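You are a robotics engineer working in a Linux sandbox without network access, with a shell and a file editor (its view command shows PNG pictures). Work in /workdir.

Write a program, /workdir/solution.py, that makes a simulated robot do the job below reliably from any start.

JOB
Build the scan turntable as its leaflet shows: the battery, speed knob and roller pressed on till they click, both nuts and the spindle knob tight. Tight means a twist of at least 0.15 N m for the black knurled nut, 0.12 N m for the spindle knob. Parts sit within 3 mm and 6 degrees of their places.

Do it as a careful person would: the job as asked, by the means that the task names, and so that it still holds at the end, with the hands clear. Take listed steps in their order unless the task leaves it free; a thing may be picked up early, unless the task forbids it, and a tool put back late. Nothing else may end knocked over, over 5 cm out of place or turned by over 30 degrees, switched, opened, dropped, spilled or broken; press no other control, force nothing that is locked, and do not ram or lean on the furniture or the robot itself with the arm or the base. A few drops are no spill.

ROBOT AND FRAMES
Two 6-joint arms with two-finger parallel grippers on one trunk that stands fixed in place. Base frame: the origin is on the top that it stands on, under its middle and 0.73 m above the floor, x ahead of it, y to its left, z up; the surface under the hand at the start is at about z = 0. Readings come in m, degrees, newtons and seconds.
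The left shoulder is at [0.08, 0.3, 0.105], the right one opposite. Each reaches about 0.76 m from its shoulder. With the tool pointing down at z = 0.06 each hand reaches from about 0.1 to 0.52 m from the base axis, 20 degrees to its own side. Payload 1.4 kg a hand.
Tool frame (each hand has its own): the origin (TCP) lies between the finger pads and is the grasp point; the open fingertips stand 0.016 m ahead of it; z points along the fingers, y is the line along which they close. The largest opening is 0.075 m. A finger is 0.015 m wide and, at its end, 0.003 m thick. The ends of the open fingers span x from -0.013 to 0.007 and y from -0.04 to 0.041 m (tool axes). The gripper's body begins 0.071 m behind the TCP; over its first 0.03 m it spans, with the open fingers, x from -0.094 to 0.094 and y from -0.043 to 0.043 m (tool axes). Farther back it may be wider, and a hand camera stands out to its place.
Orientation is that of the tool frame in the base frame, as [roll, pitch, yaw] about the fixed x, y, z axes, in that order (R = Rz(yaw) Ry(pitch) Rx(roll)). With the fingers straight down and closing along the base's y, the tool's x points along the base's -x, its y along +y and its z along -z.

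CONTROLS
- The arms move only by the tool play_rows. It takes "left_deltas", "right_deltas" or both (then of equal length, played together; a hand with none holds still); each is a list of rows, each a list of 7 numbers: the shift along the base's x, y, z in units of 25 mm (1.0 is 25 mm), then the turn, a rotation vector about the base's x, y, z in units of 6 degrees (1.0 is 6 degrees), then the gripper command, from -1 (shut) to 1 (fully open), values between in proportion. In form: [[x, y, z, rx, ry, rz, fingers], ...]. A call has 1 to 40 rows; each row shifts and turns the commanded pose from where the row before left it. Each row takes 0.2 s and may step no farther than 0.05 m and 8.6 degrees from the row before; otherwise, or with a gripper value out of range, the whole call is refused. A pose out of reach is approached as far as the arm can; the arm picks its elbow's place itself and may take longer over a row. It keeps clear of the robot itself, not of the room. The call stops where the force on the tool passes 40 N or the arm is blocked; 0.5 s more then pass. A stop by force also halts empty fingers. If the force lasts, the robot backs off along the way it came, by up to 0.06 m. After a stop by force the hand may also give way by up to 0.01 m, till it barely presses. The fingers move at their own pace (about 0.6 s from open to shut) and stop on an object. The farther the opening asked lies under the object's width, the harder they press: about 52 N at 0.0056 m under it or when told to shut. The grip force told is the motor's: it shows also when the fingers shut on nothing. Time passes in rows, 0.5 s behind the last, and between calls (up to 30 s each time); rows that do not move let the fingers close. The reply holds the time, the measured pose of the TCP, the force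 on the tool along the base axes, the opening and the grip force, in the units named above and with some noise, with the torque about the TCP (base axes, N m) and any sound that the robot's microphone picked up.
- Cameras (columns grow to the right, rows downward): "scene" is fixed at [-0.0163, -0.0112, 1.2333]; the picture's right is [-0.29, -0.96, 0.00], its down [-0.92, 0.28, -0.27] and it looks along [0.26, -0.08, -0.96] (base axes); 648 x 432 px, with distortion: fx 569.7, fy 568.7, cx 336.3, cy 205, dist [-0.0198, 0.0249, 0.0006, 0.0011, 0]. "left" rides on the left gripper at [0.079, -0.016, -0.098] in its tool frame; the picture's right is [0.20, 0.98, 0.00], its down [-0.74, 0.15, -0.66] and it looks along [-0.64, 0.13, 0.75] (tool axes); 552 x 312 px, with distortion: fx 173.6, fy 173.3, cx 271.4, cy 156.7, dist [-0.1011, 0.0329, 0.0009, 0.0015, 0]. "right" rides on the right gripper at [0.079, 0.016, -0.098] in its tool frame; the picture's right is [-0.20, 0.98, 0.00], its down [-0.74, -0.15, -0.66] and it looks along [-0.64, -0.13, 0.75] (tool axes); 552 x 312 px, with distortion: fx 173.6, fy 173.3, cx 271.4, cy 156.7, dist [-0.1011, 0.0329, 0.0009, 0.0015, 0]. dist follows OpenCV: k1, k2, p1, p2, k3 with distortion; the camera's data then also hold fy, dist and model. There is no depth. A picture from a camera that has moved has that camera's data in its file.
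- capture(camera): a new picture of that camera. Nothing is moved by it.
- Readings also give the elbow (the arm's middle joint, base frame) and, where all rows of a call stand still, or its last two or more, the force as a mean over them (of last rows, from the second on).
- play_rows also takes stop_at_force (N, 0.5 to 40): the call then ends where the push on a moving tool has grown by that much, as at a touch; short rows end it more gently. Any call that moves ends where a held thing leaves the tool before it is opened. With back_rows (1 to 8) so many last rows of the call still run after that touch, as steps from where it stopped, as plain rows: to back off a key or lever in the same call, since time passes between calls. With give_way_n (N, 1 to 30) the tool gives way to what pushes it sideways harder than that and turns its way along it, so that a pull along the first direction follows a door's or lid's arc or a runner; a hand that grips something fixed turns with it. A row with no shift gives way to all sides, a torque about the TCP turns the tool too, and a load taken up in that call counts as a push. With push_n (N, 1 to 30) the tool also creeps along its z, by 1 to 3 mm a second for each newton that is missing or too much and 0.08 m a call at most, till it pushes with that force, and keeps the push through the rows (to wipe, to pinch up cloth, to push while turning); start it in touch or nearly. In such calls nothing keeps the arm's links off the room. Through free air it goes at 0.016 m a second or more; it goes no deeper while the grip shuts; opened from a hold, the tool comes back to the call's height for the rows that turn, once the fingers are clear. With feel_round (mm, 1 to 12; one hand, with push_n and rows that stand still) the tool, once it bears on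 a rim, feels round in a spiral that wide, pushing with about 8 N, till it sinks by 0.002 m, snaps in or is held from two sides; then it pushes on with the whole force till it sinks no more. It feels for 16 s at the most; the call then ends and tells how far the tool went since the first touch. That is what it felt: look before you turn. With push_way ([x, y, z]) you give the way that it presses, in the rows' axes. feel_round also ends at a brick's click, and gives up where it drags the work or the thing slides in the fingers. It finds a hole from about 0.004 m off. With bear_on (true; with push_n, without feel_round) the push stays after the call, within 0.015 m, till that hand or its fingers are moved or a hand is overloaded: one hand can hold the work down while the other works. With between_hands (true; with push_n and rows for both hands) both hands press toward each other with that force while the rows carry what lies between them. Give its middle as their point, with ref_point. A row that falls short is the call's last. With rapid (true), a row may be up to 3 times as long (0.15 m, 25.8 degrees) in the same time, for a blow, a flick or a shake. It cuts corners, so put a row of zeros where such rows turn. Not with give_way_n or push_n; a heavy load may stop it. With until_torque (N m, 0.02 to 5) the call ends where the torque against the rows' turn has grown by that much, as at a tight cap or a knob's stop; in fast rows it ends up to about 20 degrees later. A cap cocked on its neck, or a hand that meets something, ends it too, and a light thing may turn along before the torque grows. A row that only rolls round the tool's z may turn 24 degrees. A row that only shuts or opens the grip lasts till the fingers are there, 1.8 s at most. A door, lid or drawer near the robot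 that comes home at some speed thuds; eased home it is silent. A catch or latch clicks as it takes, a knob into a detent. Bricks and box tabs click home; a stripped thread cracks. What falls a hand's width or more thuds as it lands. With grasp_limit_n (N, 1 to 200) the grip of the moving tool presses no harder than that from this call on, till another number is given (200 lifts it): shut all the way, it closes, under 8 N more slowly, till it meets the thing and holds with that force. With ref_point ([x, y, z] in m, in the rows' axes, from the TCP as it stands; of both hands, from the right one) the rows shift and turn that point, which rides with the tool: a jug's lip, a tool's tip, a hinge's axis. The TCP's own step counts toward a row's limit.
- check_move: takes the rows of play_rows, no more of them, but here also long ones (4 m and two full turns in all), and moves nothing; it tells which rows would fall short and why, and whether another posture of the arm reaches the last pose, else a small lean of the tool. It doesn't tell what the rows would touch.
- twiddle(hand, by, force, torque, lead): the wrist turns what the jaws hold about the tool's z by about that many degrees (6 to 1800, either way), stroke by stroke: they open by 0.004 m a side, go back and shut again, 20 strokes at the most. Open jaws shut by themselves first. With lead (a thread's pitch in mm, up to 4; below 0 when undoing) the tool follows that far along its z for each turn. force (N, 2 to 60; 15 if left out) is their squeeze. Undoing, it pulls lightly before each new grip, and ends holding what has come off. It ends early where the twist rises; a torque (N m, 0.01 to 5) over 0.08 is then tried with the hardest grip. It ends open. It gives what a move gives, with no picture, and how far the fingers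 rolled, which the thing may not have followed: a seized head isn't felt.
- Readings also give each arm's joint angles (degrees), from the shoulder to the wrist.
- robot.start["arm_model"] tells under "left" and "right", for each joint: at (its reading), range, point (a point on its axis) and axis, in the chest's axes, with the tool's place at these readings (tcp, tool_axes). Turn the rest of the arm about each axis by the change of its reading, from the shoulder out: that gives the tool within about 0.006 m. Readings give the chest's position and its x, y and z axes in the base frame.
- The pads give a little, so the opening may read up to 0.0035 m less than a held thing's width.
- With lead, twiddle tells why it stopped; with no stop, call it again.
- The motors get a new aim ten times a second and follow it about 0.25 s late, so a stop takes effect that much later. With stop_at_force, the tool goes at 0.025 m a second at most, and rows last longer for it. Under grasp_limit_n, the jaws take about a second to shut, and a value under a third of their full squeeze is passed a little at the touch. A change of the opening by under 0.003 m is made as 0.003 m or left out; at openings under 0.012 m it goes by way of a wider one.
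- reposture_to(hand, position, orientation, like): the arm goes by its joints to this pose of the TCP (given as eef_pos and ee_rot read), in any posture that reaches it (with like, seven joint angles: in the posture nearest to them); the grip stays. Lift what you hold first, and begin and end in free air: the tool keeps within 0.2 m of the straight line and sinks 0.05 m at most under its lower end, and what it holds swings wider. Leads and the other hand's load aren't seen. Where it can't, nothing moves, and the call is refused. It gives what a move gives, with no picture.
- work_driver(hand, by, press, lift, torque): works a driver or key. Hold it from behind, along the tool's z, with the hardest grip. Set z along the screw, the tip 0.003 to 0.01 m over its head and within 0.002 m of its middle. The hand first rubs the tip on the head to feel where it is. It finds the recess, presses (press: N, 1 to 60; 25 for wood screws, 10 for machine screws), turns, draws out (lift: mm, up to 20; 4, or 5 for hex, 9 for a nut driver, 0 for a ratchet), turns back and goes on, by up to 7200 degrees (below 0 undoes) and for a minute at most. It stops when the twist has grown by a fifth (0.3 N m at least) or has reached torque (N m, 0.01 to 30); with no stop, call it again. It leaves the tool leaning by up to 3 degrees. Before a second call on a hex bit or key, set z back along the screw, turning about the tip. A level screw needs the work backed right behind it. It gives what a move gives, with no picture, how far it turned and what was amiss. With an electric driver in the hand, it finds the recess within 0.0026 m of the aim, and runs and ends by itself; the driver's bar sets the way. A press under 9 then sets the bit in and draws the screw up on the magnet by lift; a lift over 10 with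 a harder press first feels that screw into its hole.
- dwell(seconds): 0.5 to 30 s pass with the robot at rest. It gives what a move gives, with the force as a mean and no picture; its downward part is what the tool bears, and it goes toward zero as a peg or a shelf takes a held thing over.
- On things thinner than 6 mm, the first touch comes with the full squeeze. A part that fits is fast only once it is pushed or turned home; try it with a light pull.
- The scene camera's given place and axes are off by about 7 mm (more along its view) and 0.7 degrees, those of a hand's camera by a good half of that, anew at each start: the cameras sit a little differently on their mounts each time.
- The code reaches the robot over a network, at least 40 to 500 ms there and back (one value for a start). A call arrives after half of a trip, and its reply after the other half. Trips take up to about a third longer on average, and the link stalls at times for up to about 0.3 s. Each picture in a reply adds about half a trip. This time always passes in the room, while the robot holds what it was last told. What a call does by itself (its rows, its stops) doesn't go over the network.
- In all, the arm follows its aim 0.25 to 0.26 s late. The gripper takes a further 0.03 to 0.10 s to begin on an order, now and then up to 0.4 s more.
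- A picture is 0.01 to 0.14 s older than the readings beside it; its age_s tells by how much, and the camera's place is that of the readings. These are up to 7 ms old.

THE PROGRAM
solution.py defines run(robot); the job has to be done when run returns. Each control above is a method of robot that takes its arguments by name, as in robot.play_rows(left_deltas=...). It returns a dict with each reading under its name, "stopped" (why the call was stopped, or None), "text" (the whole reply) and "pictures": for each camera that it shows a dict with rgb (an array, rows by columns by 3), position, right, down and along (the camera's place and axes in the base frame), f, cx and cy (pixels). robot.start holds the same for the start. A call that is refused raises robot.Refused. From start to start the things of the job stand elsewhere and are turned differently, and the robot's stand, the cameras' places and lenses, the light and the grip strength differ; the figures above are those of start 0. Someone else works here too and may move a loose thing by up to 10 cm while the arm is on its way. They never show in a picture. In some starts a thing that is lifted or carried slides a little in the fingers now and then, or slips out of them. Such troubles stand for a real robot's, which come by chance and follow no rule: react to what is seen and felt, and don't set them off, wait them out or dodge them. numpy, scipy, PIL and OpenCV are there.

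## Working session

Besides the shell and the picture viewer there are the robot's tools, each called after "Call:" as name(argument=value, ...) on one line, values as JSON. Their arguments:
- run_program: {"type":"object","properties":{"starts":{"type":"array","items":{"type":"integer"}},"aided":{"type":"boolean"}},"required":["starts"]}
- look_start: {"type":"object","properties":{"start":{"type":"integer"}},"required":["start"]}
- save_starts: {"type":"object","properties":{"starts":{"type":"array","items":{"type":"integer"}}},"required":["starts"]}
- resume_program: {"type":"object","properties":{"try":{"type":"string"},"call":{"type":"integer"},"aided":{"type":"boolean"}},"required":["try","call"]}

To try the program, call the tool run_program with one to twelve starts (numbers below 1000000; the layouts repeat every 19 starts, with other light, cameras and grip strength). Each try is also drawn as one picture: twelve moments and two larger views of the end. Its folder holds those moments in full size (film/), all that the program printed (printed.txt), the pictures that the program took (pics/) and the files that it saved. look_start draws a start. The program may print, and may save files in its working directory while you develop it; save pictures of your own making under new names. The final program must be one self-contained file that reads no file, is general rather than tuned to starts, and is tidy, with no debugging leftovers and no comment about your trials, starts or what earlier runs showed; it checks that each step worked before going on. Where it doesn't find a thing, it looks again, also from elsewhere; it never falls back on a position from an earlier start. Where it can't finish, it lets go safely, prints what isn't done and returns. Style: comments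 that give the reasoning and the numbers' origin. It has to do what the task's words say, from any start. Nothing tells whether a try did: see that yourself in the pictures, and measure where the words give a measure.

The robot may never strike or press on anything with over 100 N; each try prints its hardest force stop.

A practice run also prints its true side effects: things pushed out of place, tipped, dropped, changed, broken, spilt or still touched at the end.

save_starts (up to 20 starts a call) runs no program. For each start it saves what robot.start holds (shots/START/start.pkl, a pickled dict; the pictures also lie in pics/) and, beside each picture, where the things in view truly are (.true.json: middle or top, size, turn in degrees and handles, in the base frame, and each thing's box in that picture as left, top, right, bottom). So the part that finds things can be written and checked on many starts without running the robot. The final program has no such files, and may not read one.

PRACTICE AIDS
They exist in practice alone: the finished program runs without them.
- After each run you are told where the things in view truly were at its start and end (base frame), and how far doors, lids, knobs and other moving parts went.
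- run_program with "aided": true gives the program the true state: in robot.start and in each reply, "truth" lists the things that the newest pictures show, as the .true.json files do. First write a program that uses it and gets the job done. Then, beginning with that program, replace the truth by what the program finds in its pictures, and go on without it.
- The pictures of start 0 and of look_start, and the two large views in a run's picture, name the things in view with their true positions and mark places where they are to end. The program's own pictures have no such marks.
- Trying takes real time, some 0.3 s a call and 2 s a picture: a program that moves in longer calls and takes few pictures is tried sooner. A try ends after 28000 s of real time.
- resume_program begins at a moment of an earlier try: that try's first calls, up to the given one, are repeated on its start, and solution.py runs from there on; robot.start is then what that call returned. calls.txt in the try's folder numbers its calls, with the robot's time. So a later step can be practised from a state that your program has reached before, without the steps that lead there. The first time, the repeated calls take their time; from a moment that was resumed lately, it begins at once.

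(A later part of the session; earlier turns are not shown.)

Call:
run_program(starts=[421,422,423,424,425,426,427,428,429,430,431,432])

```text
start 421: the program ran to its end; ended at 2304 s after 1000 calls; force stops 0; side effects: none; picture: runs/051_start421/film.png
truly, at the start (base frame, m): turntable base middle [0.355, -0.084, 0.048], turned -92.0 degrees; speed controller middle [0.102, -0.038, 0.016], turned -68.0 degrees; can motor middle [0.188, 0.021, 0.02], turned -149.0 degrees; idler wheel middle [0.437, 0.181, 0.006], turned 63.0 degrees; drum wheel middle [0.187, 0.217, 0.011], turned 169.0 degrees; ball post middle [0.161, -0.404, 0.026], turned 99.0 degrees; ball post middle [0.244, 0.007, 0.026], turned 56.0 degrees; ball post middle [0.228, -0.195, 0.026], turned -5.0 degrees; motor bridge middle [0.456, 0.273, 0.005], turned -48.0 degrees; scan platter middle [0.406, -0.376, 0.011], turned -87.0 degrees; marker peg middle [0.409, -0.241, 0.022], turned -24.0 degrees; marker peg middle [0.265, -0.453, 0.022], turned -73.0 degrees; battery pack middle [0.326, 0.128, 0.01], turned -161.0 degrees; speed knob middle [0.172, -0.203, 0.008], turned -141.0 degrees; drive roller middle [0.134, 0.156, 0.007], turned 87.0 degrees; black knurled nut middle [0.269, 0.074, 0.008], turned -20.0 degrees
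truly, at the end (base frame, m): turntable base middle [0.354, -0.084, 0.048], turned -92.0 degrees; speed controller middle [0.322, 0.005, 0.03], turned -92.0 degrees; idler wheel middle [0.354, -0.085, 0.05], turned 46.0 degrees; ball post middle [0.312, -0.111, 0.04], turned -68.0 degrees; motor bridge middle [0.354, -0.055, 0.063], turned -92.0 degrees; scan platter middle [0.352, -0.135, 0.077], turned -92.0 degrees; marker peg middle [0.351, -0.183, 0.094], turned 145.0 degrees; marker peg middle [0.395, -0.113, 0.094], turned -41.0 degrees; marker peg middle [0.312, -0.11, 0.094], turned 14.0 degrees; battery pack middle [0.394, 0.003, 0.024], turned 88.0 degrees; speed knob middle [0.322, 0.005, 0.043], turned -140.0 degrees; black knurled nut middle [0.398, -0.056, 0.076], turned -56.0 degrees; black knurled nut middle [0.312, -0.054, 0.076], turned 87.0 degrees; spindle knob middle [0.352, -0.136, 0.097], turned -127.0 degrees; depth camera lead middle [-0.062, -0.693, 0.039]; depth camera plug middle [-0.186, -0.729, 0.063], turned -174.0 degrees

start 422: the program crashed; ended at 929 s after 441 calls; force stops 0; side effects: tt post1 is still touched; picture: runs/051_start422/film.png
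truly, at the start (base frame, m): turntable base middle [0.407, -0.045, 0.048], turned -90.0 degrees; speed controller middle [0.297, 0.291, 0.016], turned 103.0 degrees; can motor middle [0.305, -0.152, 0.02], turned -147.0 degrees; idler wheel middle [0.535, 0.243, 0.006], turned -38.0 degrees; drum wheel middle [0.377, 0.129, 0.011], turned 12.0 degrees; ball post middle [0.472, -0.354, 0.026], turned 89.0 degrees; ball post middle [0.13, -0.345, 0.026], turned 121.0 degrees; ball post middle [0.139, -0.302, 0.026], turned 163.0 degrees; motor bridge middle [0.15, 0.05, 0.005], turned -70.0 degrees; scan platter middle [0.586, -0.337, 0.011], turned 91.0 degrees; marker peg middle [0.265, -0.075, 0.022], turned -26.0 degrees; marker peg middle [0.466, -0.394, 0.022], turned 132.0 degrees; marker peg middle [0.252, 0.057, 0.022], turned 55.0 degrees; battery pack middle [0.438, 0.292, 0.01], turned -19.0 degrees; speed knob middle [0.463, 0.136, 0.008], turned 121.0 degrees; drive roller middle [0.227, 0.197, 0.007], turned 142.0 degrees
truly, at the end (base frame, m): turntable base middle [0.407, -0.045, 0.048], turned -90.0 degrees; speed controller middle [0.374, 0.043, 0.03], turned 90.0 degrees; can motor middle [0.407, -0.016, 0.034], turned -102.0 degrees; idler wheel middle [0.407, -0.046, 0.05], turned -37.0 degrees; drum wheel middle [0.407, -0.097, 0.055], turned 10.0 degrees; ball post middle [0.407, -0.145, 0.04], turned 134.0 degrees; ball post middle [0.134, -0.366, 0.096], turned 126.0 degrees; ball post middle [0.449, -0.073, 0.04], turned -17.0 degrees; motor bridge middle [0.15, 0.05, 0.005], turned -70.0 degrees; scan platter middle [0.586, -0.337, 0.011], turned 91.0 degrees; marker peg middle [0.265, -0.075, 0.022], turned -26.0 degrees; marker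 peg middle [0.466, -0.394, 0.022], turned 132.0 degrees; marker peg middle [0.252, 0.057, 0.022], turned 55.0 degrees; battery pack middle [0.445, 0.043, 0.024], turned -90.0 degrees; speed knob middle [0.374, 0.043, 0.043], turned 121.0 degrees; drive roller middle [0.407, -0.016, 0.05], turned -128.0 degrees
Trying anew: the motor is not where it was seen.
Trying anew: the ball post is not where it was seen.
Trying anew: the ball post is not where it was seen.
Trying anew: out of reach.
Trying anew: out of reach.
Trying anew: out of reach.
Trying anew: out of reach.
Trying anew: out of reach.
Trying anew: out of reach.
Trying anew: out of reach.
Trying anew: out of reach.
Trying anew: out of reach.
Trying anew: out of reach.
Trying anew: out of reach.
Giving up: there were too many setbacks.  Not fitted: ball post, bridge, nut, nut, platter, spindle knob, marker peg, marker peg, marker peg.
Trying anew: out of reach.
Trying anew: out of reach.
Trying anew: out of reach.
Traceback (most recent call last):
  File "solution.py", line 2658, in run
    Job(robot).run()
    ~~~~~~~~~~~~~~^^
  File "solution.py", line 2654, in run
    self.persist(lambda setbacks: self.recover() or True, 3)
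    ~~~~~~~~~~~~^^^^^^^^^^^^^^^^^^^^^^^^^^^^^^^^^^^^^^^^^^^^
  File "solution.py", line 2612, in persist
    raise Setback('there were too many setbacks')
<run_path>.Setback: there were too many setbacks

start 423: the program ran to its end; ended at 2021 s after 882 calls; force stops 0; side effects: none; picture: runs/051_start423/film.png
truly, at the start (base frame, m): turntable base middle [0.407, -0.045, 0.048], turned -90.0 degrees; speed controller middle [0.135, 0.088, 0.016], turned -122.0 degrees; can motor middle [0.562, 0.263, 0.02], turned 62.0 degrees; idler wheel middle [0.111, 0.176, 0.006], turned 120.0 degrees; drum wheel middle [0.47, 0.299, 0.011], turned 84.0 degrees; ball post middle [0.503, -0.354, 0.026], turned 107.0 degrees; ball post middle [0.131, -0.163, 0.026], turned 23.0 degrees; ball post middle [0.287, -0.409, 0.026], turned -159.0 degrees; motor bridge middle [0.426, 0.144, 0.005], turned 104.0 degrees; scan platter middle [0.453, -0.258, 0.011], turned 0.0 degrees; marker peg middle [0.192, -0.109, 0.022], turned 37.0 degrees; marker peg middle [0.221, -0.361, 0.022], turned 28.0 degrees; marker peg middle [0.381, -0.414, 0.022], turned -42.0 degrees; battery pack middle [0.324, 0.326, 0.01], turned 18.0 degrees; speed knob middle [0.134, -0.014, 0.008], turned 86.0 degrees; drive roller middle [0.24, -0.113, 0.007], turned 139.0 degrees
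truly, at the end (base frame, m): turntable base middle [0.407, -0.045, 0.048], turned -90.0 degrees; speed controller middle [0.373, 0.042, 0.03], turned -89.0 degrees; idler wheel middle [0.407, -0.047, 0.05], turned -136.0 degrees; drum wheel middle [0.407, -0.098, 0.055], turned 99.0 degrees; ball post middle [0.449, -0.073, 0.04], turned -179.0 degrees; ball post middle [0.366, -0.073, 0.04], turned 113.0 degrees; ball post middle [0.408, -0.145, 0.04], turned 67.0 degrees; motor bridge middle [0.406, -0.017, 0.063], turned 90.0 degrees; scan platter middle [0.407, -0.097, 0.077], turned 31.0 degrees; marker peg middle [0.366, -0.074, 0.094], turned 68.0 degrees; marker peg middle [0.408, -0.144, 0.094], turned -17.0 degrees; marker peg middle [0.449, -0.072, 0.094], turned 32.0 degrees; battery pack middle [0.445, 0.043, 0.024], turned -90.0 degrees; speed knob middle [0.373, 0.042, 0.043], turned 102.0 degrees; black knurled nut middle [0.45, -0.016, 0.076], turned 92.0 degrees; black knurled nut middle [0.364, -0.016, 0.076], turned -72.0 degrees

start 424: the program ran to its end; ended at 2458 s after 941 calls; force stops 0; side effects: none; picture: runs/051_start424/film.png
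truly, at the start (base frame, m): turntable base middle [0.403, 0.0, 0.048], turned 88.0 degrees; speed controller middle [0.441, 0.404, 0.016], turned 6.0 degrees; can motor middle [0.154, 0.257, 0.02], turned 60.0 degrees; idler wheel middle [0.554, 0.297, 0.006], turned 159.0 degrees; drum wheel middle [0.286, 0.197, 0.011], turned 113.0 degrees; ball post middle [0.24, -0.298, 0.026], turned -13.0 degrees; ball post middle [0.097, -0.099, 0.026], turned -116.0 degrees; ball post middle [0.441, -0.324, 0.026], turned -159.0 degrees; motor bridge middle [0.434, 0.257, 0.005], turned 109.0 degrees; scan platter middle [0.453, -0.21, 0.011], turned -89.0 degrees; marker peg middle [0.512, -0.093, 0.022], turned 46.0 degrees; marker peg middle [0.315, -0.338, 0.022], turned 68.0 degrees; marker peg middle [0.281, -0.1, 0.022], turned -125.0 degrees; battery pack middle [0.243, 0.069, 0.01], turned -23.0 degrees; speed knob middle [0.333, 0.339, 0.008], turned 68.0 degrees; drive roller middle [0.196, -0.053, 0.007], turned -143.0 degrees
truly, at the end (base frame, m): turntable base middle [0.404, 0.0, 0.048], turned 88.0 degrees; speed controller middle [0.434, -0.089, 0.03], turned -92.0 degrees; motor bridge middle [0.402, -0.029, 0.063], turned 88.0 degrees; scan platter middle [0.406, 0.052, 0.077], turned -33.0 degrees; marker peg middle [0.408, 0.1, 0.094], turned 58.0 degrees; marker peg middle [0.363, 0.03, 0.094], turned 65.0 degrees; marker peg middle [0.446, 0.026, 0.094], turned -97.0 degrees; battery pack middle [0.363, -0.087, 0.024], turned -92.0 degrees; speed knob middle [0.434, -0.089, 0.043], turned 81.0 degrees; black knurled nut middle [0.446, -0.031, 0.076], turned 144.0 degrees; black knurled nut middle [0.36, -0.028, 0.076], turned 60.0 degrees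; spindle knob middle [0.406, 0.052, 0.097], turned 37.0 degrees; depth camera plug middle [-0.136, -0.629, 0.063], turned -174.0 degrees; small desktop computer middle [-0.19, -0.685, 0.028], turned -174.0 degrees; depth camera lead middle [-0.012, -0.593, 0.039]; computer power button middle [-0.262, -0.596, 0.029], slid to -0.0 (shut 0.0, open 0.002)
truly, parts that move: computer power button slides from 0 (shut) to 2 (open) mm: -0 at the start, -0 to -0 on the way, -0 at the end

start 425: the program ran to its end; ended at 2114 s after 970 calls; force stops 0; side effects: none; picture: runs/051_start425/film.png
truly, at the start (base frame, m): turntable base middle [0.407, -0.059, 0.048], turned -74.0 degrees; speed controller middle [0.235, 0.144, 0.016], turned -118.0 degrees; can motor middle [0.148, 0.178, 0.02], turned -154.0 degrees; idler wheel middle [0.563, 0.253, 0.006], turned 146.0 degrees; drum wheel middle [0.467, 0.168, 0.011], turned -75.0 degrees; ball post middle [0.219, -0.101, 0.026], turned 97.0 degrees; ball post middle [0.402, -0.418, 0.026], turned 155.0 degrees; ball post middle [0.377, -0.255, 0.026], turned 178.0 degrees; motor bridge middle [0.299, 0.304, 0.005], turned 149.0 degrees; scan platter middle [0.467, -0.275, 0.011], turned -90.0 degrees; marker peg middle [0.468, -0.371, 0.022], turned -177.0 degrees; marker peg middle [0.183, -0.35, 0.022], turned -140.0 degrees; marker peg middle [0.255, -0.239, 0.022], turned -49.0 degrees; battery pack middle [0.313, 0.211, 0.01], turned 3.0 degrees; speed knob middle [0.193, -0.038, 0.008], turned -47.0 degrees; drive roller middle [0.197, 0.209, 0.007], turned 137.0 degrees
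truly, at the end (base frame, m): turntable base middle [0.407, -0.06, 0.048], turned -74.0 degrees; speed controller middle [0.351, 0.015, 0.03], turned -75.0 degrees; can motor middle [0.4, -0.032, 0.034], turned -167.0 degrees; idler wheel middle [0.408, -0.061, 0.05], turned 118.0 degrees; drum wheel middle [0.422, -0.11, 0.055], turned -133.0 degrees; ball post middle [0.455, -0.075, 0.04], turned -130.0 degrees; ball post middle [0.435, -0.155, 0.04], turned 0.0 degrees; motor bridge middle [0.399, -0.032, 0.063], turned -74.0 degrees; scan platter middle [0.422, -0.109, 0.077], turned -75.0 degrees; marker peg middle [0.455, -0.075, 0.094], turned -85.0 degrees; marker peg middle [0.434, -0.155, 0.094], turned -180.0 degrees; marker peg middle [0.376, -0.097, 0.094], turned 59.0 degrees; battery pack middle [0.42, 0.035, 0.024], turned -74.0 degrees; speed knob middle [0.351, 0.015, 0.043], turned -33.0 degrees; black knurled nut middle [0.358, -0.044, 0.076], turned -60.0 degrees; black knurled nut middle [0.441, -0.02, 0.076], turned -142.0 degrees

start 426: the program ran to its end; ended at 2519 s after 938 calls; force stops 0; side effects: none; picture: runs/051_start426/film.png
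truly, at the start (base frame, m): turntable base middle [0.44, -0.065, 0.048], turned -90.0 degrees; speed controller middle [0.329, 0.174, 0.016], turned 8.0 degrees; can motor middle [0.303, 0.304, 0.02], turned 13.0 degrees; idler wheel middle [0.481, 0.264, 0.006], turned -87.0 degrees; drum wheel middle [0.415, 0.116, 0.011], turned 40.0 degrees; ball post middle [0.269, -0.454, 0.026], turned -42.0 degrees; ball post middle [0.147, -0.25, 0.026], turned -76.0 degrees; ball post middle [0.308, -0.042, 0.026], turned -175.0 degrees; motor bridge middle [0.128, -0.11, 0.005], turned -177.0 degrees; scan platter middle [0.443, -0.274, 0.011], turned -88.0 degrees; marker peg middle [0.256, -0.056, 0.022], turned -170.0 degrees; marker peg middle [0.231, -0.206, 0.022], turned -110.0 degrees; marker peg middle [0.308, -0.191, 0.022], turned 95.0 degrees; battery pack middle [0.296, 0.238, 0.01], turned 3.0 degrees; speed knob middle [0.251, 0.117, 0.008], turned 179.0 degrees; drive roller middle [0.245, -0.016, 0.007], turned -75.0 degrees
truly, at the end (base frame, m): turntable base middle [0.441, -0.066, 0.048], turned -90.0 degrees; speed controller middle [0.406, 0.022, 0.03], turned -90.0 degrees; idler wheel middle [0.441, -0.067, 0.05], turned -117.0 degrees; ball post middle [0.399, -0.093, 0.04], turned -26.0 degrees; motor bridge middle [0.44, -0.037, 0.063], turned 91.0 degrees; scan platter middle [0.441, -0.117, 0.077], turned -89.0 degrees; marker peg middle [0.482, -0.093, 0.094], turned 175.0 degrees; marker peg middle [0.441, -0.165, 0.094], turned 114.0 degrees; marker peg middle [0.399, -0.094, 0.094], turned -71.0 degrees; battery pack middle [0.478, 0.023, 0.024], turned 90.0 degrees; speed knob middle [0.406, 0.022, 0.043], turned 180.0 degrees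; black knurled nut middle [0.483, -0.036, 0.076], turned 36.0 degrees; black knurled nut middle [0.397, -0.037, 0.076], turned 120.0 degrees; spindle knob middle [0.441, -0.118, 0.097], turned 124.0 degrees; depth camera plug middle [-0.136, -0.729, 0.063], turned -174.0 degrees; depth camera lead middle [-0.012, -0.693, 0.039]

start 427: the program ran to its end; ended at 2274 s after 928 calls; force stops 0; side effects: none; picture: runs/051_start427/film.png
truly, at the start (base frame, m): turntable base middle [0.403, 0.002, 0.048], turned -85.0 degrees; speed controller middle [0.208, -0.048, 0.016], turned 179.0 degrees; can motor middle [0.499, -0.216, 0.02], turned 121.0 degrees; idler wheel middle [0.554, 0.24, 0.006], turned -143.0 degrees; drum wheel middle [0.386, 0.26, 0.011], turned -90.0 degrees; ball post middle [0.407, -0.392, 0.026], turned 79.0 degrees; ball post middle [0.434, -0.263, 0.026], turned 2.0 degrees; ball post middle [0.211, -0.304, 0.026], turned 22.0 degrees; motor bridge middle [0.243, 0.261, 0.005], turned 72.0 degrees; scan platter middle [0.548, -0.351, 0.011], turned 158.0 degrees; marker peg middle [0.389, -0.174, 0.022], turned 114.0 degrees; marker peg middle [0.219, -0.233, 0.022], turned 169.0 degrees; marker peg middle [0.262, -0.374, 0.022], turned -64.0 degrees; battery pack middle [0.178, 0.045, 0.01], turned 94.0 degrees; speed knob middle [0.488, 0.252, 0.008], turned 72.0 degrees; drive roller middle [0.139, 0.124, 0.007], turned 48.0 degrees
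truly, at the end (base frame, m): turntable base middle [0.402, 0.002, 0.048], turned -85.0 degrees; speed controller middle [0.362, 0.087, 0.03], turned 94.0 degrees; can motor middle [0.4, 0.031, 0.034], turned 156.0 degrees; idler wheel middle [0.402, 0.001, 0.05], turned -170.0 degrees; drum wheel middle [0.406, -0.05, 0.055], turned -86.0 degrees; ball post middle [0.41, -0.097, 0.04], turned 129.0 degrees; ball post middle [0.446, -0.022, 0.04], turned -8.0 degrees; ball post middle [0.363, -0.029, 0.04], turned -139.0 degrees; motor bridge middle [0.4, 0.031, 0.063], turned -86.0 degrees; scan platter middle [0.407, -0.049, 0.077], turned 158.0 degrees; marker peg middle [0.444, -0.019, 0.094], turned -162.0 degrees; marker peg middle [0.414, -0.097, 0.094], turned 40.0 degrees; marker peg middle [0.363, -0.032, 0.094], turned 137.0 degrees; battery pack middle [0.433, 0.093, 0.024], turned 94.0 degrees; speed knob middle [0.362, 0.087, 0.043], turned 76.0 degrees; black knurled nut middle [0.357, 0.028, 0.076], turned 49.0 degrees

start 428: the program ran to its end; ended at 2661 s after 1127 calls; force stops 0; side effects: none; picture: runs/051_start428/film.png
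truly, at the start (base frame, m): turntable base middle [0.407, -0.095, 0.048], turned -90.0 degrees; speed controller middle [0.613, 0.206, 0.016], turned 68.0 degrees; can motor middle [0.45, 0.082, 0.02], turned 118.0 degrees; idler wheel middle [0.382, 0.165, 0.006], turned 105.0 degrees; drum wheel middle [0.09, 0.109, 0.011], turned -166.0 degrees; ball post middle [0.285, -0.124, 0.026], turned -21.0 degrees; ball post middle [0.449, -0.255, 0.026], turned 160.0 degrees; motor bridge middle [0.507, 0.303, 0.005], turned 99.0 degrees; scan platter middle [0.521, -0.399, 0.011], turned 11.0 degrees; marker peg middle [0.276, -0.165, 0.022], turned -60.0 degrees; marker peg middle [0.248, -0.037, 0.022], turned -36.0 degrees; marker peg middle [0.195, -0.346, 0.022], turned 170.0 degrees; battery pack middle [0.322, 0.081, 0.01], turned 55.0 degrees; speed knob middle [0.142, -0.196, 0.008], turned 11.0 degrees; drive roller middle [0.258, -0.211, 0.007], turned 113.0 degrees; black knurled nut middle [0.263, 0.216, 0.008], turned -78.0 degrees
truly, at the end (base frame, m): turntable base middle [0.406, -0.095, 0.048], turned -90.0 degrees; speed controller middle [0.372, -0.008, 0.03], turned -90.0 degrees; can motor middle [0.405, -0.067, 0.034], turned 87.0 degrees; drum wheel middle [0.406, -0.147, 0.055], turned 135.0 degrees; ball post middle [0.406, -0.195, 0.04], turned 114.0 degrees; ball post middle [0.365, -0.124, 0.04], turned 53.0 degrees; motor bridge middle [0.405, -0.067, 0.063], turned 91.0 degrees; scan platter middle [0.406, -0.147, 0.077], turned 30.0 degrees; marker peg middle [0.364, -0.124, 0.094], turned -46.0 degrees; marker peg middle [0.448, -0.123, 0.094], turned -52.0 degrees; marker peg middle [0.406, -0.195, 0.094], turned 100.0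 degrees; battery pack middle [0.443, -0.007, 0.024], turned 90.0 degrees; speed knob middle [0.372, -0.008, 0.043], turned -18.0 degrees; drive roller middle [0.405, -0.067, 0.05], turned 125.0 degrees; black knurled nut middle [0.449, -0.066, 0.076], turned -142.0 degrees; black knurled nut middle [0.363, -0.067, 0.076], turned 65.0 degrees
Trying anew: there is no room for this grip on the speed controller.
Trying anew: no grip takes the speed controller to its place.
Trying anew: the marker peg is not where it was seen.
Trying anew: the marker peg is not where it was seen.
Trying anew: the marker peg is not where it was seen.

start 429: the program ran to its end; ended at 2191 s after 914 calls; force stops 0; side effects: none; picture: runs/051_start429/film.png
truly, at the start (base frame, m): turntable base middle [0.407, -0.045, 0.048], turned -90.0 degrees; speed controller middle [0.426, 0.158, 0.016], turned -93.0 degrees; can motor middle [0.358, 0.196, 0.02], turned 146.0 degrees; idler wheel middle [0.522, 0.318, 0.006], turned 29.0 degrees; drum wheel middle [0.391, 0.326, 0.011], turned -58.0 degrees; ball post middle [0.314, -0.409, 0.026], turned 8.0 degrees; ball post middle [0.211, -0.34, 0.026], turned 118.0 degrees; ball post middle [0.193, -0.289, 0.026], turned 11.0 degrees; motor bridge middle [0.103, 0.084, 0.005], turned 176.0 degrees; scan platter middle [0.478, -0.349, 0.011], turned -69.0 degrees; marker peg middle [0.502, -0.15, 0.022], turned -179.0 degrees; marker peg middle [0.137, -0.219, 0.022], turned 45.0 degrees; marker peg middle [0.51, -0.202, 0.022], turned -42.0 degrees; battery pack middle [0.269, 0.283, 0.01], turned -86.0 degrees; speed knob middle [0.117, -0.042, 0.008], turned -55.0 degrees; drive roller middle [0.225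, 0.05, 0.007], turned -14.0 degrees
truly, at the end (base frame, m): turntable base middle [0.406, -0.046, 0.048], turned -90.0 degrees; speed controller middle [0.372, 0.043, 0.03], turned -90.0 degrees; can motor middle [0.407, -0.017, 0.034], turned 100.0 degrees; idler wheel middle [0.406, -0.047, 0.05], turned -75.0 degrees; drum wheel middle [0.407, -0.098, 0.055], turned -58.0 degrees; ball post middle [0.448, -0.074, 0.04], turned -151.0 degrees; motor bridge middle [0.406, -0.017, 0.063], turned 90.0 degrees; scan platter middle [0.406, -0.097, 0.077], turned 30.0 degrees; marker peg middle [0.406, -0.146, 0.094], turned -164.0 degrees; marker peg middle [0.448, -0.073, 0.094], turned 151.0 degrees; marker peg middle [0.365, -0.073, 0.094], turned -44.0 degrees; battery pack middle [0.444, 0.042, 0.024], turned 90.0 degrees; speed knob middle [0.372, 0.043, 0.043], turned -41.0 degrees; black knurled nut middle [0.449, -0.017, 0.076], turned -152.0 degrees; black knurled nut middle [0.363, -0.017, 0.076], turned -25.0 degrees; spindle knob middle [0.406, -0.098, 0.097], turned 66.0 degrees
Trying anew: the battery is not where it was seen.

start 430: the program ran to its end; ended at 2109 s after 892 calls; force stops 0; side effects: none; picture: runs/051_start430/film.png
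truly, at the start (base frame, m): turntable base middle [0.396, -0.008, 0.048], turned -88.0 degrees; speed controller middle [0.488, 0.322, 0.016], turned 72.0 degrees; can motor middle [0.274, -0.019, 0.02], turned 1.0 degrees; idler wheel middle [0.398, 0.408, 0.006], turned 79.0 degrees; drum wheel middle [0.17, 0.075, 0.011], turned -25.0 degrees; ball post middle [0.199, -0.256, 0.026], turned 163.0 degrees; ball post middle [0.22, -0.088, 0.026], turned -120.0 degrees; ball post middle [0.157, -0.205, 0.026], turned -11.0 degrees; motor bridge middle [0.271, 0.342, 0.005], turned 155.0 degrees; scan platter middle [0.467, -0.225, 0.011], turned -90.0 degrees; marker peg middle [0.18, -0.164, 0.022], turned 115.0 degrees; marker peg middle [0.226, -0.011, 0.022], turned -87.0 degrees; marker peg middle [0.331, -0.355, 0.022], turned 169.0 degrees; battery pack middle [0.409, 0.274, 0.01], turned 82.0 degrees; speed knob middle [0.26, 0.219, 0.008], turned -170.0 degrees; drive roller middle [0.295, -0.09, 0.007], turned 44.0 degrees
truly, at the end (base frame, m): turntable base middle [0.396, -0.008, 0.048], turned -88.0 degrees; speed controller middle [0.359, 0.079, 0.03], turned -88.0 degrees; can motor middle [0.395, 0.021, 0.034], turned -42.0 degrees; idler wheel middle [0.396, -0.009, 0.05], turned 6.0 degrees; drum wheel middle [0.398, -0.06, 0.055], turned -94.0 degrees; ball post middle [0.438, -0.034, 0.04], turned -38.0 degrees; motor bridge middle [0.394, 0.021, 0.063], turned 92.0 degrees; scan platter middle [0.398, -0.059, 0.077], turned -86.0 degrees; marker peg middle [0.402, -0.107, 0.094], turned -32.0 degrees; marker peg middle [0.438, -0.032, 0.094], turned -112.0 degrees; marker peg middle [0.355, -0.039, 0.094], turned -97.0 degrees;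 battery pack middle [0.431, 0.082, 0.024], turned -88.0 degrees; speed knob middle [0.359, 0.079, 0.043], turned -137.0 degrees; black knurled nut middle [0.352, 0.02, 0.076], turned 3.0 degrees; black knurled nut middle [0.438, 0.023, 0.076], turned 19.0 degrees; spindle knob middle [0.398, -0.06, 0.097], turned -29.0 degrees
Trying anew: the drum is not between the fingers.

start 431: the program ran to its end; ended at 2328 s after 1021 calls; force stops 0; side effects: none; picture: runs/051_start431/film.png
truly, at the start (base frame, m): turntable base middle [0.375, -0.063, 0.048], turned -98.0 degrees; speed controller middle [0.159, 0.001, 0.016], turned -24.0 degrees; can motor middle [0.443, 0.144, 0.02], turned 108.0 degrees; idler wheel middle [0.347, 0.21, 0.006], turned -22.0 degrees; drum wheel middle [0.2, 0.234, 0.011], turned 107.0 degrees; ball post middle [0.141, -0.37, 0.026], turned 157.0 degrees; ball post middle [0.262, -0.451, 0.026], turned 153.0 degrees; ball post middle [0.204, -0.091, 0.026], turned -101.0 degrees; motor bridge middle [0.511, 0.222, 0.005], turned -94.0 degrees; scan platter middle [0.4, -0.336, 0.011], turned -5.0 degrees; marker peg middle [0.478, -0.452, 0.022], turned -2.0 degrees; marker peg middle [0.089, -0.033, 0.022], turned -102.0 degrees; marker peg middle [0.256, -0.077, 0.022], turned -63.0 degrees; battery pack middle [0.201, 0.105, 0.01], turned 81.0 degrees; speed knob middle [0.238, 0.04, 0.008], turned 139.0 degrees; drive roller middle [0.23, -0.215, 0.007], turned -8.0 degrees
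truly, at the end (base frame, m): turntable base middle [0.376, -0.063, 0.048], turned -98.0 degrees; speed controller middle [0.354, 0.029, 0.03], turned -98.0 degrees; idler wheel middle [0.375, -0.064, 0.05], turned -135.0 degrees; drum wheel middle [0.369, -0.114, 0.055], turned 99.0 degrees; ball post middle [0.331, -0.085, 0.04], turned -1.0 degrees; ball post middle [0.362, -0.161, 0.04], turned 25.0 degrees; ball post middle [0.413, -0.097, 0.04], turned -124.0 degrees; motor bridge middle [0.38, -0.034, 0.063], turned -98.0 degrees; scan platter middle [0.369, -0.114, 0.077], turned 22.0 degrees; marker peg middle [0.413, -0.096, 0.094], turned 64.0 degrees; marker peg middle [0.362, -0.161, 0.094], turned -80.0 degrees; marker peg middle [0.331, -0.084, 0.094], turned -55.0 degrees; battery pack middle [0.425, 0.019, 0.024], turned 82.0 degrees; speed knob middle [0.354, 0.029, 0.043], turned 161.0 degrees; black knurled nut middle [0.337, -0.028, 0.076], turned -140.0 degrees; black knurled nut middle [0.422, -0.04, 0.076], turned -13.0 degrees
Trying anew: the speed controller is not where it was seen.

start 432: the program ran to its end; ended at 2733 s after 1160 calls; force stops 0; side effects: none; picture: runs/051_start432/film.png
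truly, at the start (base frame, m): turntable base middle [0.407, -0.045, 0.048], turned -90.0 degrees; speed controller middle [0.521, 0.278, 0.016], turned 5.0 degrees; can motor middle [0.255, 0.064, 0.02], turned 53.0 degrees; idler wheel middle [0.601, 0.217, 0.006], turned 152.0 degrees; drum wheel middle [0.189, -0.024, 0.011], turned -154.0 degrees; ball post middle [0.287, -0.048, 0.026], turned -135.0 degrees; ball post middle [0.516, -0.013, 0.026], turned 77.0 degrees; ball post middle [0.332, -0.407, 0.026], turned 117.0 degrees; motor bridge middle [0.385, 0.242, 0.005], turned 72.0 degrees; scan platter middle [0.549, -0.367, 0.011], turned 28.0 degrees; marker peg middle [0.137, -0.171, 0.022], turned -117.0 degrees; marker peg middle [0.336, -0.273, 0.022], turned 27.0 degrees; marker peg middle [0.514, -0.113, 0.022], turned -106.0 degrees; battery pack middle [0.352, 0.133, 0.01], turned 174.0 degrees; speed knob middle [0.415, 0.15, 0.008], turned -130.0 degrees; black knurled nut middle [0.427, -0.205, 0.008], turned 89.0 degrees
truly, at the end (base frame, m): turntable base middle [0.405, -0.045, 0.048], turned -90.0 degrees; speed controller middle [0.372, 0.043, 0.03], turned -90.0 degrees; can motor middle [0.406, -0.016, 0.034], turned 97.0 degrees; idler wheel middle [0.406, -0.047, 0.05], turned 152.0 degrees; drum wheel middle [0.406, -0.097, 0.055], turned -170.0 degrees; ball post middle [0.406, -0.145, 0.04], turned -179.0 degrees; ball post middle [0.364, -0.073, 0.04], turned 27.0 degrees; motor bridge middle [0.405, -0.016, 0.063], turned 90.0 degrees; scan platter middle [0.405, -0.098, 0.077], turned 31.0 degrees; marker peg middle [0.364, -0.074, 0.094], turned -27.0 degrees; marker peg middle [0.406, -0.146, 0.094], turned -84.0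 degrees; marker peg middle [0.446, -0.073, 0.094], turned -121.0 degrees; battery pack middle [0.443, 0.043, 0.024], turned 90.0 degrees; speed knob middle [0.372, 0.043, 0.043], turned -160.0 degrees; black knurled nut middle [0.362, -0.016, 0.076], turned 152.0 degrees; black knurled nut middle [0.448, -0.016, 0.076], turned 168.0 degrees
```

```bash
cd /workdir; ls runs/051_start422; tail -n 75 runs/051_start422/calls.txt | cut -c1-420
```

```text
calls.txt
film
film.png
pics
printed.txt
solution.py
367 811.2 s check_move
368 811.5 s check_move
369 811.9 s check_move
370 812.2 s check_move
371 812.6 s check_move
372 813.0 s check_move
373 813.3 s check_move
374 813.7 s check_move
375 814.0 s check_move
376 814.4 s check_move
377 814.7 s check_move
378 815.1 s check_move
379 815.5 s check_move
380 815.8 s check_move
381 816.2 s check_move
382 816.5 s check_move
383 816.9 s check_move
384 817.2 s check_move
385 817.6 s check_move
386 818.0 s check_move
387 818.3 s check_move
388 818.7 s check_move
389 819.0 s check_move
390 819.4 s check_move
391 819.8 s check_move
392 820.1 s check_move
393 825.0 s play_rows
394 825.4 s capture
395 827.2 s play_rows
396 829.8 s play_rows
397 830.2 s capture
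398 831.7 s play_rows
399 833.2 s play_rows
400 833.5 s capture
401 835.7 s play_rows
402 837.7 s play_rows
403 839.6 s play_rows
404 841.2 s play_rows
405 842.2 s play_rows
406 843.3 s play_rows
407 846.4 s play_rows
408 849.7 s play_rows
409 850.8 s play_rows
410 853.5 s play_rows
411 856.6 s play_rows
412 857.7 s play_rows
413 860.4 s play_rows
414 863.5 s play_rows
415 864.6 s play_rows
416 867.3 s play_rows
417 870.4 s play_rows
418 871.4 s play_rows
419 874.2 s play_rows
420 877.2 s play_rows
421 878.3 s play_rows
422 881.1 s play_rows
423 884.5 s play_rows
424 885.5 s play_rows
425 888.3 s play_rows
426 891.5 s play_rows
427 892.6 s play_rows
428 895.8 s play_rows
429 899.0 s play_rows
430 900.1 s play_rows
431 903.3 s play_rows
432 906.1 s play_rows
433 907.6 s play_rows
434 910.6 s play_rows
435 913.8 s play_rows
436 914.9 s play_rows
437 917.9 s play_rows
438 920.9 s play_rows
439 922.0 s play_rows
440 925.3 s play_rows
441 928.6 s play_rows
```

View /workdir/runs/051_start422/film.png

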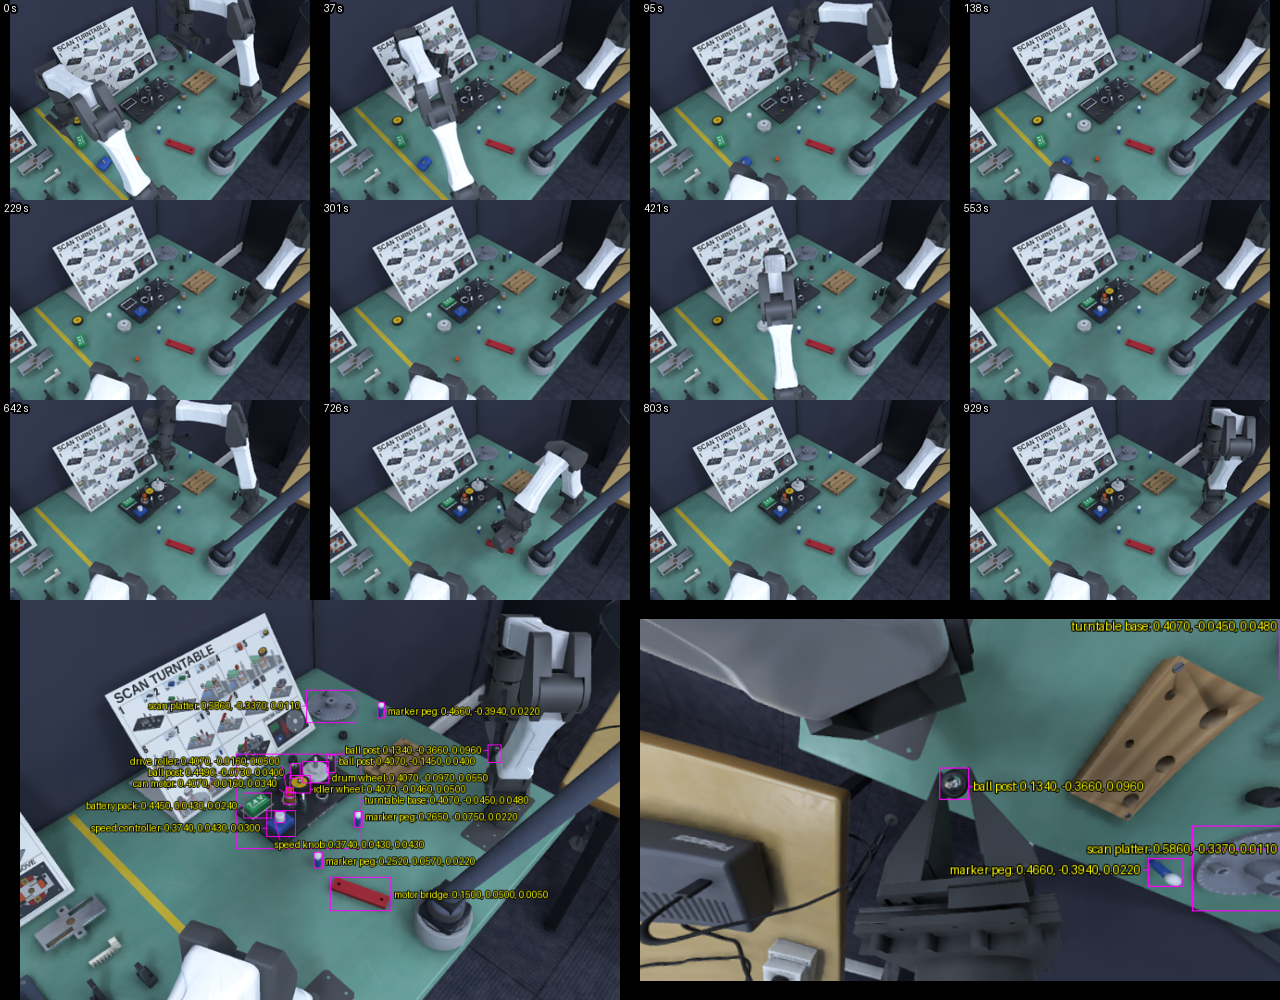

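```bash
cd /workdir/dev; cat rec.py; cat build.py; ls ../runs/051_start422/pics | tail -8
```

```text
# ===== DEV ONLY =====
import pickle, time, traceback, base64, zlib
np.set_printoptions(precision=2,suppress=True,linewidth=200)
class Recorder:
    def __init__(s,robot): s._r=robot; s.start=robot.start; s.Refused=robot.Refused; s.log=[]; s.truth=robot.start.get('truth'); s.notes=[]; s.t=0
    def __getattr__(s,name):
        f=getattr(s._r,name)
        def call(**kw):
            t0=time.time()
            try: r=f(**kw)
            except s.Refused as e: s.log.append((name,kw,('refused',str(e)),0)); raise
            q=dict(r); q['pictures']={k:{a:b for a,b in v.items() if a!='rgb'} for k,v in (r.get('pictures') or {}).items()}
            s.log.append((name,kw,q,time.time()-t0)); s.truth=r.get('truth') or s.truth; s.t=r.get('time_s',s.t)
            return r
        return call
    def dump(s): pickle.dump(dict(start=s.start,log=s.log,notes=s.notes),open('rec.pkl','wb'))
REC=None
def _plain(v):
    if isinstance(v,Shape): return getattr(v,'name','base')
    if isinstance(v,(list,tuple)): return [_plain(x) for x in v]
    return v.copy() if isinstance(v,np.ndarray) else v
def note(tag,**kw): REC.notes.append(dict(tag=tag,call=len(REC.log),**{k:_plain(v) for k,v in kw.items()}))
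def say(*a): print('[%d %.0f]'%(len(REC.log),REC.t),*a)
_run=run
def run(robot):
    global REC
    REC=Recorder(robot); t0=time.time()
    try: _run(REC)
    except Exception: print(' | '.join(l.strip() for l in traceback.format_exc().splitlines() if l.strip('~^ '))[-420:])
    finally: REC.dump(); print('wall %.0f calls %d sim %.0f'%(time.time()-t0,len(REC.log),REC.t))
import io
def _named(): return {id(v):k for k,v in globals().items() if isinstance(v,type) and v.__module__==Recorder.__module__ or isinstance(v,Shape) or type(v).__name__=='Step'}
def checkpoint(obj):
    names=_named()
    class P(pickle.Pickler):
        def persistent_id(s,o): return 'REC' if o is REC else names.get(id(o))
    f=io.BytesIO(); P(f,4).dump(obj); open('ck_%d.pkl'%(len(REC.log)+BASECALL),'wb').write(f.getvalue())
def restore():
    class U(pickle.Unpickler):
        def persistent_load(s,k): return globals()[k]
    return U(io.BytesIO(zlib.decompress(base64.b64decode(STATE)))).load()
"""build.py [extra files...] [ck file] [NAME=value] -> ../solution.py ; 'final' alone builds without the recorder and the DEV lines"""
import sys,glob,base64,zlib,re
src=''.join(open(f).read() for f in sorted(glob.glob('/workdir/dev/src/*.py')))
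if sys.argv[1:]==['final']: src=''.join(l for l in src.splitlines(True) if not l.rstrip().endswith('# DEV'))
else:
    ck=[f for f in sys.argv[1:] if f.endswith('.pkl')]
    src+=''.join('\n\n'+open('/workdir/dev/'+f).read() for f in sys.argv[1:] if f.endswith('.py'))+open('/workdir/dev/rec.py').read()
    src+=''.join(a+'\n' for a in sys.argv[1:] if '=' in a)
    src+='STATE=%r\nBASECALL=%d\n'%((base64.b64encode(zlib.compress(open(ck[0],'rb').read())),int(re.findall(r'ck_(\d+)',ck[0])[0])) if ck else (None,0))
compile(src,'solution.py','exec'); open('/workdir/solution.py','w').write(src); print(len(src.splitlines()),'lines')
389_scene.json
389_scene.png
437_right.json
437_right.png
440_right.json
440_right.png
443_right.json
443_right.png
```

```bash
cd /workdir/dev; cat src/e_kin.py; cat lib.py; cat t72.py
```

```text
# ---------------------------------------------------------------------------
# An arm's geometry.
# ---------------------------------------------------------------------------

JOINTS = [0, 1, 3, 4, 5, 6]  # The readings' third joint is a fixed dummy.
TOOL_DOWN = np.diag([-1.0, 1.0, -1.0])


class Linkage:
    """Joint angles to tool pose and back.  The arm swings about an upright axis, pitches about
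    three parallel ones, and ends in two wrist axes that cross, so there is a closed form."""

    def __init__(self, model, chest):
        self.stand, self.zero = np.eye(4), np.radians(model['at'])[JOINTS]
        self.low, self.high = np.radians(model['range'])[JOINTS].T
        self.points = np.array(model['point'])[JOINTS] + chest
        self.axes = unit(np.array(model['axis'])[JOINTS])
        left, _, right = np.linalg.svd(np.array(model['tool_axes']).T)
        self.tool = pose(np.add(model['tcp'], chest), left @ right)
        # Restate it all for the posture in which the arm points ahead and the tool straight down.
        square = self.zero * [0, 1, 1, 1, 0, 0] + [0, 0, 0, 0, np.pi / 2, 0]
        pointing = self.forward(square)[:3, 2]
        square[3] += np.arctan2(pointing[0], -pointing[2])
        self.tool, self.points, axes = self.frames(square)
        self.zero, self.axes = square, np.round(axes)
        self.points[:, 1] = self.points[0, 1]
        self.points[4] = self.points[5] = [*self.points[5, :2], self.points[4, 2]]

    def amended(self, offsets, stand, longer):
        """The same arm with offsets in its joints, standing elsewhere, and with its tool shifted."""
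        out = copy.copy(self)
        out.zero, out.stand, out.tool = self.zero - offsets, stand, self.tool @ pose(longer)
        return out

    def frames(self, q):
        """The tool's pose, and a point on and the direction of each joint's axis."""
        spins = turn((q - self.zero)[..., None] * self.axes)
        t, points, axes = self.stand, [], []
        for i, (point, axis) in enumerate(zip(self.points, self.axes)):
            t = t @ pose(point - spins[..., i, :, :] @ point, spins[..., i, :, :])
            points.append(carry(t, point[None])[..., 0, :])
            axes.append(t[..., :3, :3] @ axis)
        return t @ self.tool, np.stack(points, -2), np.stack(axes, -2)

    def forward(self, q):
        return self.frames(q)[0]

    def jacobian(self, q, point=None):
        """Step of the tool (about the TCP or a given point) for each joint's turn."""
        tool, points, axes = self.frames(q)
        point = tool[..., None, :3, 3] if point is None else point
        return np.swapaxes(np.concatenate([np.cross(axes, point - points), axes], -1), -1, -2)

    def inverse(self, tool):
        """Joint angles with the elbow up; not a number where the arm is too short."""
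        motion = inverse(self.stand) @ tool @ inverse(self.tool)
        wrist = carry(motion, self.points[4:5])[..., 0, :] - self.points[0] * [1, 1, 0]
        swing = np.arctan2(wrist[..., 1], wrist[..., 0])
        rest = about(2, -swing) @ motion[..., :3, :3]  # = Ry(pitch) Rx(tip) Rz(roll)
        pitch = np.arctan2(rest[..., 0, 2], rest[..., 2, 2])
        tip = -np.arcsin(np.clip(rest[..., 1, 2], -1, 1))
        roll = np.arctan2(rest[..., 1, 0], rest[..., 1, 1])
        # In the arm's plane a point is x - iz, so that a pitch multiplies it by exp(i pitch).
        shoulder, elbow, fist, cross = (p[0] - 1j * p[2] for p in self.points[1:5])
        upper, fore = elbow - shoulder, fist - elbow
        goal = (self.points[0, 0] + length(wrist[..., :2]) - 1j * wrist[..., 2]
                - (cross - fist) * np.exp(1j * pitch) - shoulder)
        cosine = (np.abs(goal) ** 2 - abs(upper) ** 2 - abs(fore) ** 2) / (2 * abs(upper) * abs(fore))
        bend = np.arccos(np.where(np.abs(cosine) < 1, cosine, np.nan)) - np.angle(fore / upper)
        with np.errstate(invalid='ignore'):
            lift = np.angle(goal / (upper + fore * np.exp(1j * bend)))
        turns = np.stack([swing, lift, bend, pitch - lift - bend, tip, roll], -1)
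        return self.zero + turns * self.axes.sum(1)

    def room(self, q):
        """Angle to the nearest end of a joint's range."""
        return np.nan_to_num(np.minimum(q - self.low, self.high - q).min(-1), nan=-1)


# A finger's cross-sections in the tool frame, from its tip back, as measured in the hand camera's
# pictures (mm): z; far and near x; inner and outer y, counted from the gripping face.
FINGER = np.array([[14, -3.5, 6.8, 0, 2.7], [9, -8.6, 7.6, 0.1, 3.2], [-3, -19.3, 7.6, 0.3, 5.2],
                   [-16, -29.1, 8.4, 0.6, 7.2], [-37, -46.8, 9, 1.6, 15.4], [-57, -57, 8.8, 1.8, 23.6],
                   [-87, -62, 9, 2, 26]]) * MM


def finger_corners(side, opening):
    """Corners of the sections of the finger on the -y or +y side."""
    return np.array([[[x, side * (opening / 2 + y), s[0]] for x in s[1:3] for y in s[3:5]] for s in FINGER])


class FingerOutline:
    """The dark fingers' outline as their own camera sees it; it can be fitted like a shape."""

    def __init__(self, opening):
        self.rows = []
        for side in -1, 1:
            corners = finger_corners(side, opening)
            line = np.vstack([corners[5::-1, 3], corners[:1, 2], corners[:5, 0]])
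            self.rows += [line_edge(a, b, side, 2 * MM) for a, b in zip(line, line[1:])]

    def edges(self, eye):
        return np.vstack(self.rows)


def block(*ranges):
    """Corners of a box, from its ranges of x, y and z in mm."""
    return np.array(list(itertools.product(*ranges))) * MM


def hand_pieces(opening):
    """Convex pieces of the gripper, as points in the tool frame."""
    pieces = [block((-94, 14), (-48, 48), (-101, -66)), block((-80, -8), (-36, 36), (-200, -101))]
    for side in (-1, 1):
        corners = finger_corners(side, opening)
        pieces += [corners[i:i + 2].reshape(-1, 3) for i in range(len(corners) - 1)]
    return pieces


def finger_balls(opening):
    """Balls (x, y, z, radius in the tool frame) that fill the fingers, from the tips back."""
    balls = []
    for z in np.array([14.7, 11, 7, 2, -3, -9, -15, -22, -30, -39, -49, -60, -74]) * MM:
        far, near, inner, outer = (np.interp(-z, -FINGER[:, 0], column) for column in FINGER.T[1:])
        radius = max(outer - inner, 2.6 * MM) / 2
        for x in np.linspace(far + radius, near - radius, 5):
            balls += [[x, side * (opening / 2 + inner + radius), z, radius] for side in (-1, 1)]
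    # On the far side, out of the camera's sight, their roots slope up to the body (felt on the spindle's top).
    balls += [[x * MM, side * (opening / 2 + 13 * MM), (x / 2 - 25) * MM, 11 * MM] for x in (-60, -70, -80)
              for side in (-1, 1)]
    return np.array(balls)


def body_balls(camera):
    """The same for the gripper's body, the wrist, and the camera on its stalk."""
    balls = [[x, y, -84, 19] for x in np.linspace(-76, -4, 5) for y in (-30, -10, 10, 30)]
    balls += [[-44, 0, z, 38] for z in (-125, -160)] + [[x, 0, -108, 13] for x in (25, 45)]
    return np.vstack([np.array(balls) * MM, [*(camera + np.array([4, 0, -5]) * MM), 21 * MM]])


class Terrain:
    """Heights of what stands on the table, for telling how far points are from all of it."""
    CELL = 2 * MM
    CORNER, CELLS = np.array([-0.2, -0.9]), np.array([550, 900])
    RANGES = np.array([0, 1, 2, 3, 4, 6, 8, 11, 14, 18, 23, 29, 36, 46])  # In cells.

    def __init__(self, pieces):
        """Each convex piece counts as solid from its highest point down."""
        heights = np.zeros(self.CELLS, np.float32)
        for piece in sorted(pieces, key=lambda points: points[:, 2].max()):
            cv2.fillConvexPoly(heights, cv2.convexHull(self.cells(piece)[:, ::-1].copy()), float(piece[:, 2].max()))
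        layers = [heights]
        for step in np.diff(self.RANGES):
            layers.append(cv2.dilate(layers[-1], cv2.getStructuringElement(cv2.MORPH_ELLIPSE, (2 * step + 1,) * 2)))
        self.highest = np.stack(layers, -1)  # The highest top within each range.
        self.beside = (np.r_[0, (self.RANGES[1:] + self.RANGES[:-1]) / 2] * self.CELL).astype(np.float32)

    def cells(self, points):
        return np.clip((points[..., :2] - self.CORNER) / self.CELL + 0.5, 0, self.CELLS - 1).astype(np.int32)

    def distance(self, points):
        """Distance of each point from the nearest thing or the table, up to 82 mm."""
        cells = self.cells(points)
        over = np.maximum(points[..., 2:].astype(np.float32) - self.highest[cells[..., 0], cells[..., 1]], 0)
        return np.minimum(np.sqrt((over * over + self.beside ** 2).min(-1)), self.beside[-1])

    def is_bare(self, point, radius):
        """Whether nothing stands within this radius of a point on the table."""
        return self.highest[(*self.cells(point), np.searchsorted(self.beside, min(radius, self.beside[-1])))] == 0
import os; os.environ['OMP_NUM_THREADS']='1'; os.environ['OPENBLAS_NUM_THREADS']='1'
import glob as _g, pickle, json, time, sys
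for _f in sorted(_g.glob('/workdir/dev/src/*.py')): exec(compile(open(_f).read(),_f,'exec'))
from vw import load,mont,gam,zoom
np.set_printoptions(precision=2,suppress=True,linewidth=200)
def overlay(v,items,sc=3,pad=10,others=(),flip=True):
    im=cv2.resize(gam(v.rgb.astype(np.uint8)),None,fx=sc,fy=sc,interpolation=cv2.INTER_CUBIC); U=[]
    for (sh,pl),col in zip(items,itertools.cycle([(255,0,0),(0,255,255),(255,255,0)])):
        uv=v.edge_marks(sh,pl,others)[1]; U.append(uv)
        for u in uv: cv2.circle(im,tuple(((u+.5)*sc-.5).round().astype(int)),1,col,-1)
    uv=np.vstack(U)
    if len(uv) and pad is not None:
        lo=np.maximum((uv.min(0)-pad)*sc,0).astype(int); hi=((uv.max(0)+pad)*sc).astype(int); im=im[lo[1]:hi[1],lo[0]:hi[0]]
    return im[::-1,::-1] if flip else im
def rec(run):
    d=sorted(_g.glob(f'/workdir/runs/{run}*/rec.pkl'))[0]; R=pickle.load(open(d,'rb')); R['dir']=os.path.dirname(d); return R
def pic_of(R,call):
    """picture of the given call (1-based)"""
    name,kw,r,_=R['log'][call-1]; cam=kw['camera']; p=dict(r['pictures'][cam])
    files=sorted((f for f in _g.glob(R['dir']+'/pics/*_%s.png'%cam) if not os.path.basename(f).startswith('000')),key=lambda f:int(os.path.basename(f).split('_')[0]))
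    later=sum(l[0]=='capture' and l[1]['camera']==cam for l in R['log'][call:])
    p['rgb']=cv2.imread(files[-1-later])[:,:,::-1]; return p
def note(*a,**k): NOTES.append((a,k))
NOTES=[]
import sys, re
from lib import *
R = rec(sys.argv[1]); a,b=int(sys.argv[2]),int(sys.argv[3])
for i,(name,kw,reply,t) in enumerate(R['log']):
    if not a<=i+1<=b: continue
    if name=='check_move':
        k=list(kw)[0]; print(i+1,'check',k,len(kw[k]),reply['text'][:500].replace('\n',' / '))
    elif name=='play_rows':
        side='left' if 'left_deltas' in kw else 'right'
        print(i+1,side,len(kw[side+'_deltas']),reply[side+'_joint angles'],reply[side+'_eef_pos'],reply[side+'_opening'],'OOR' if 'out of reach' in reply['text'] else '',reply['stopped'] or '', reply.get('heard') or '')
    else: print(i+1,name,kw if name=='capture' else '')
```

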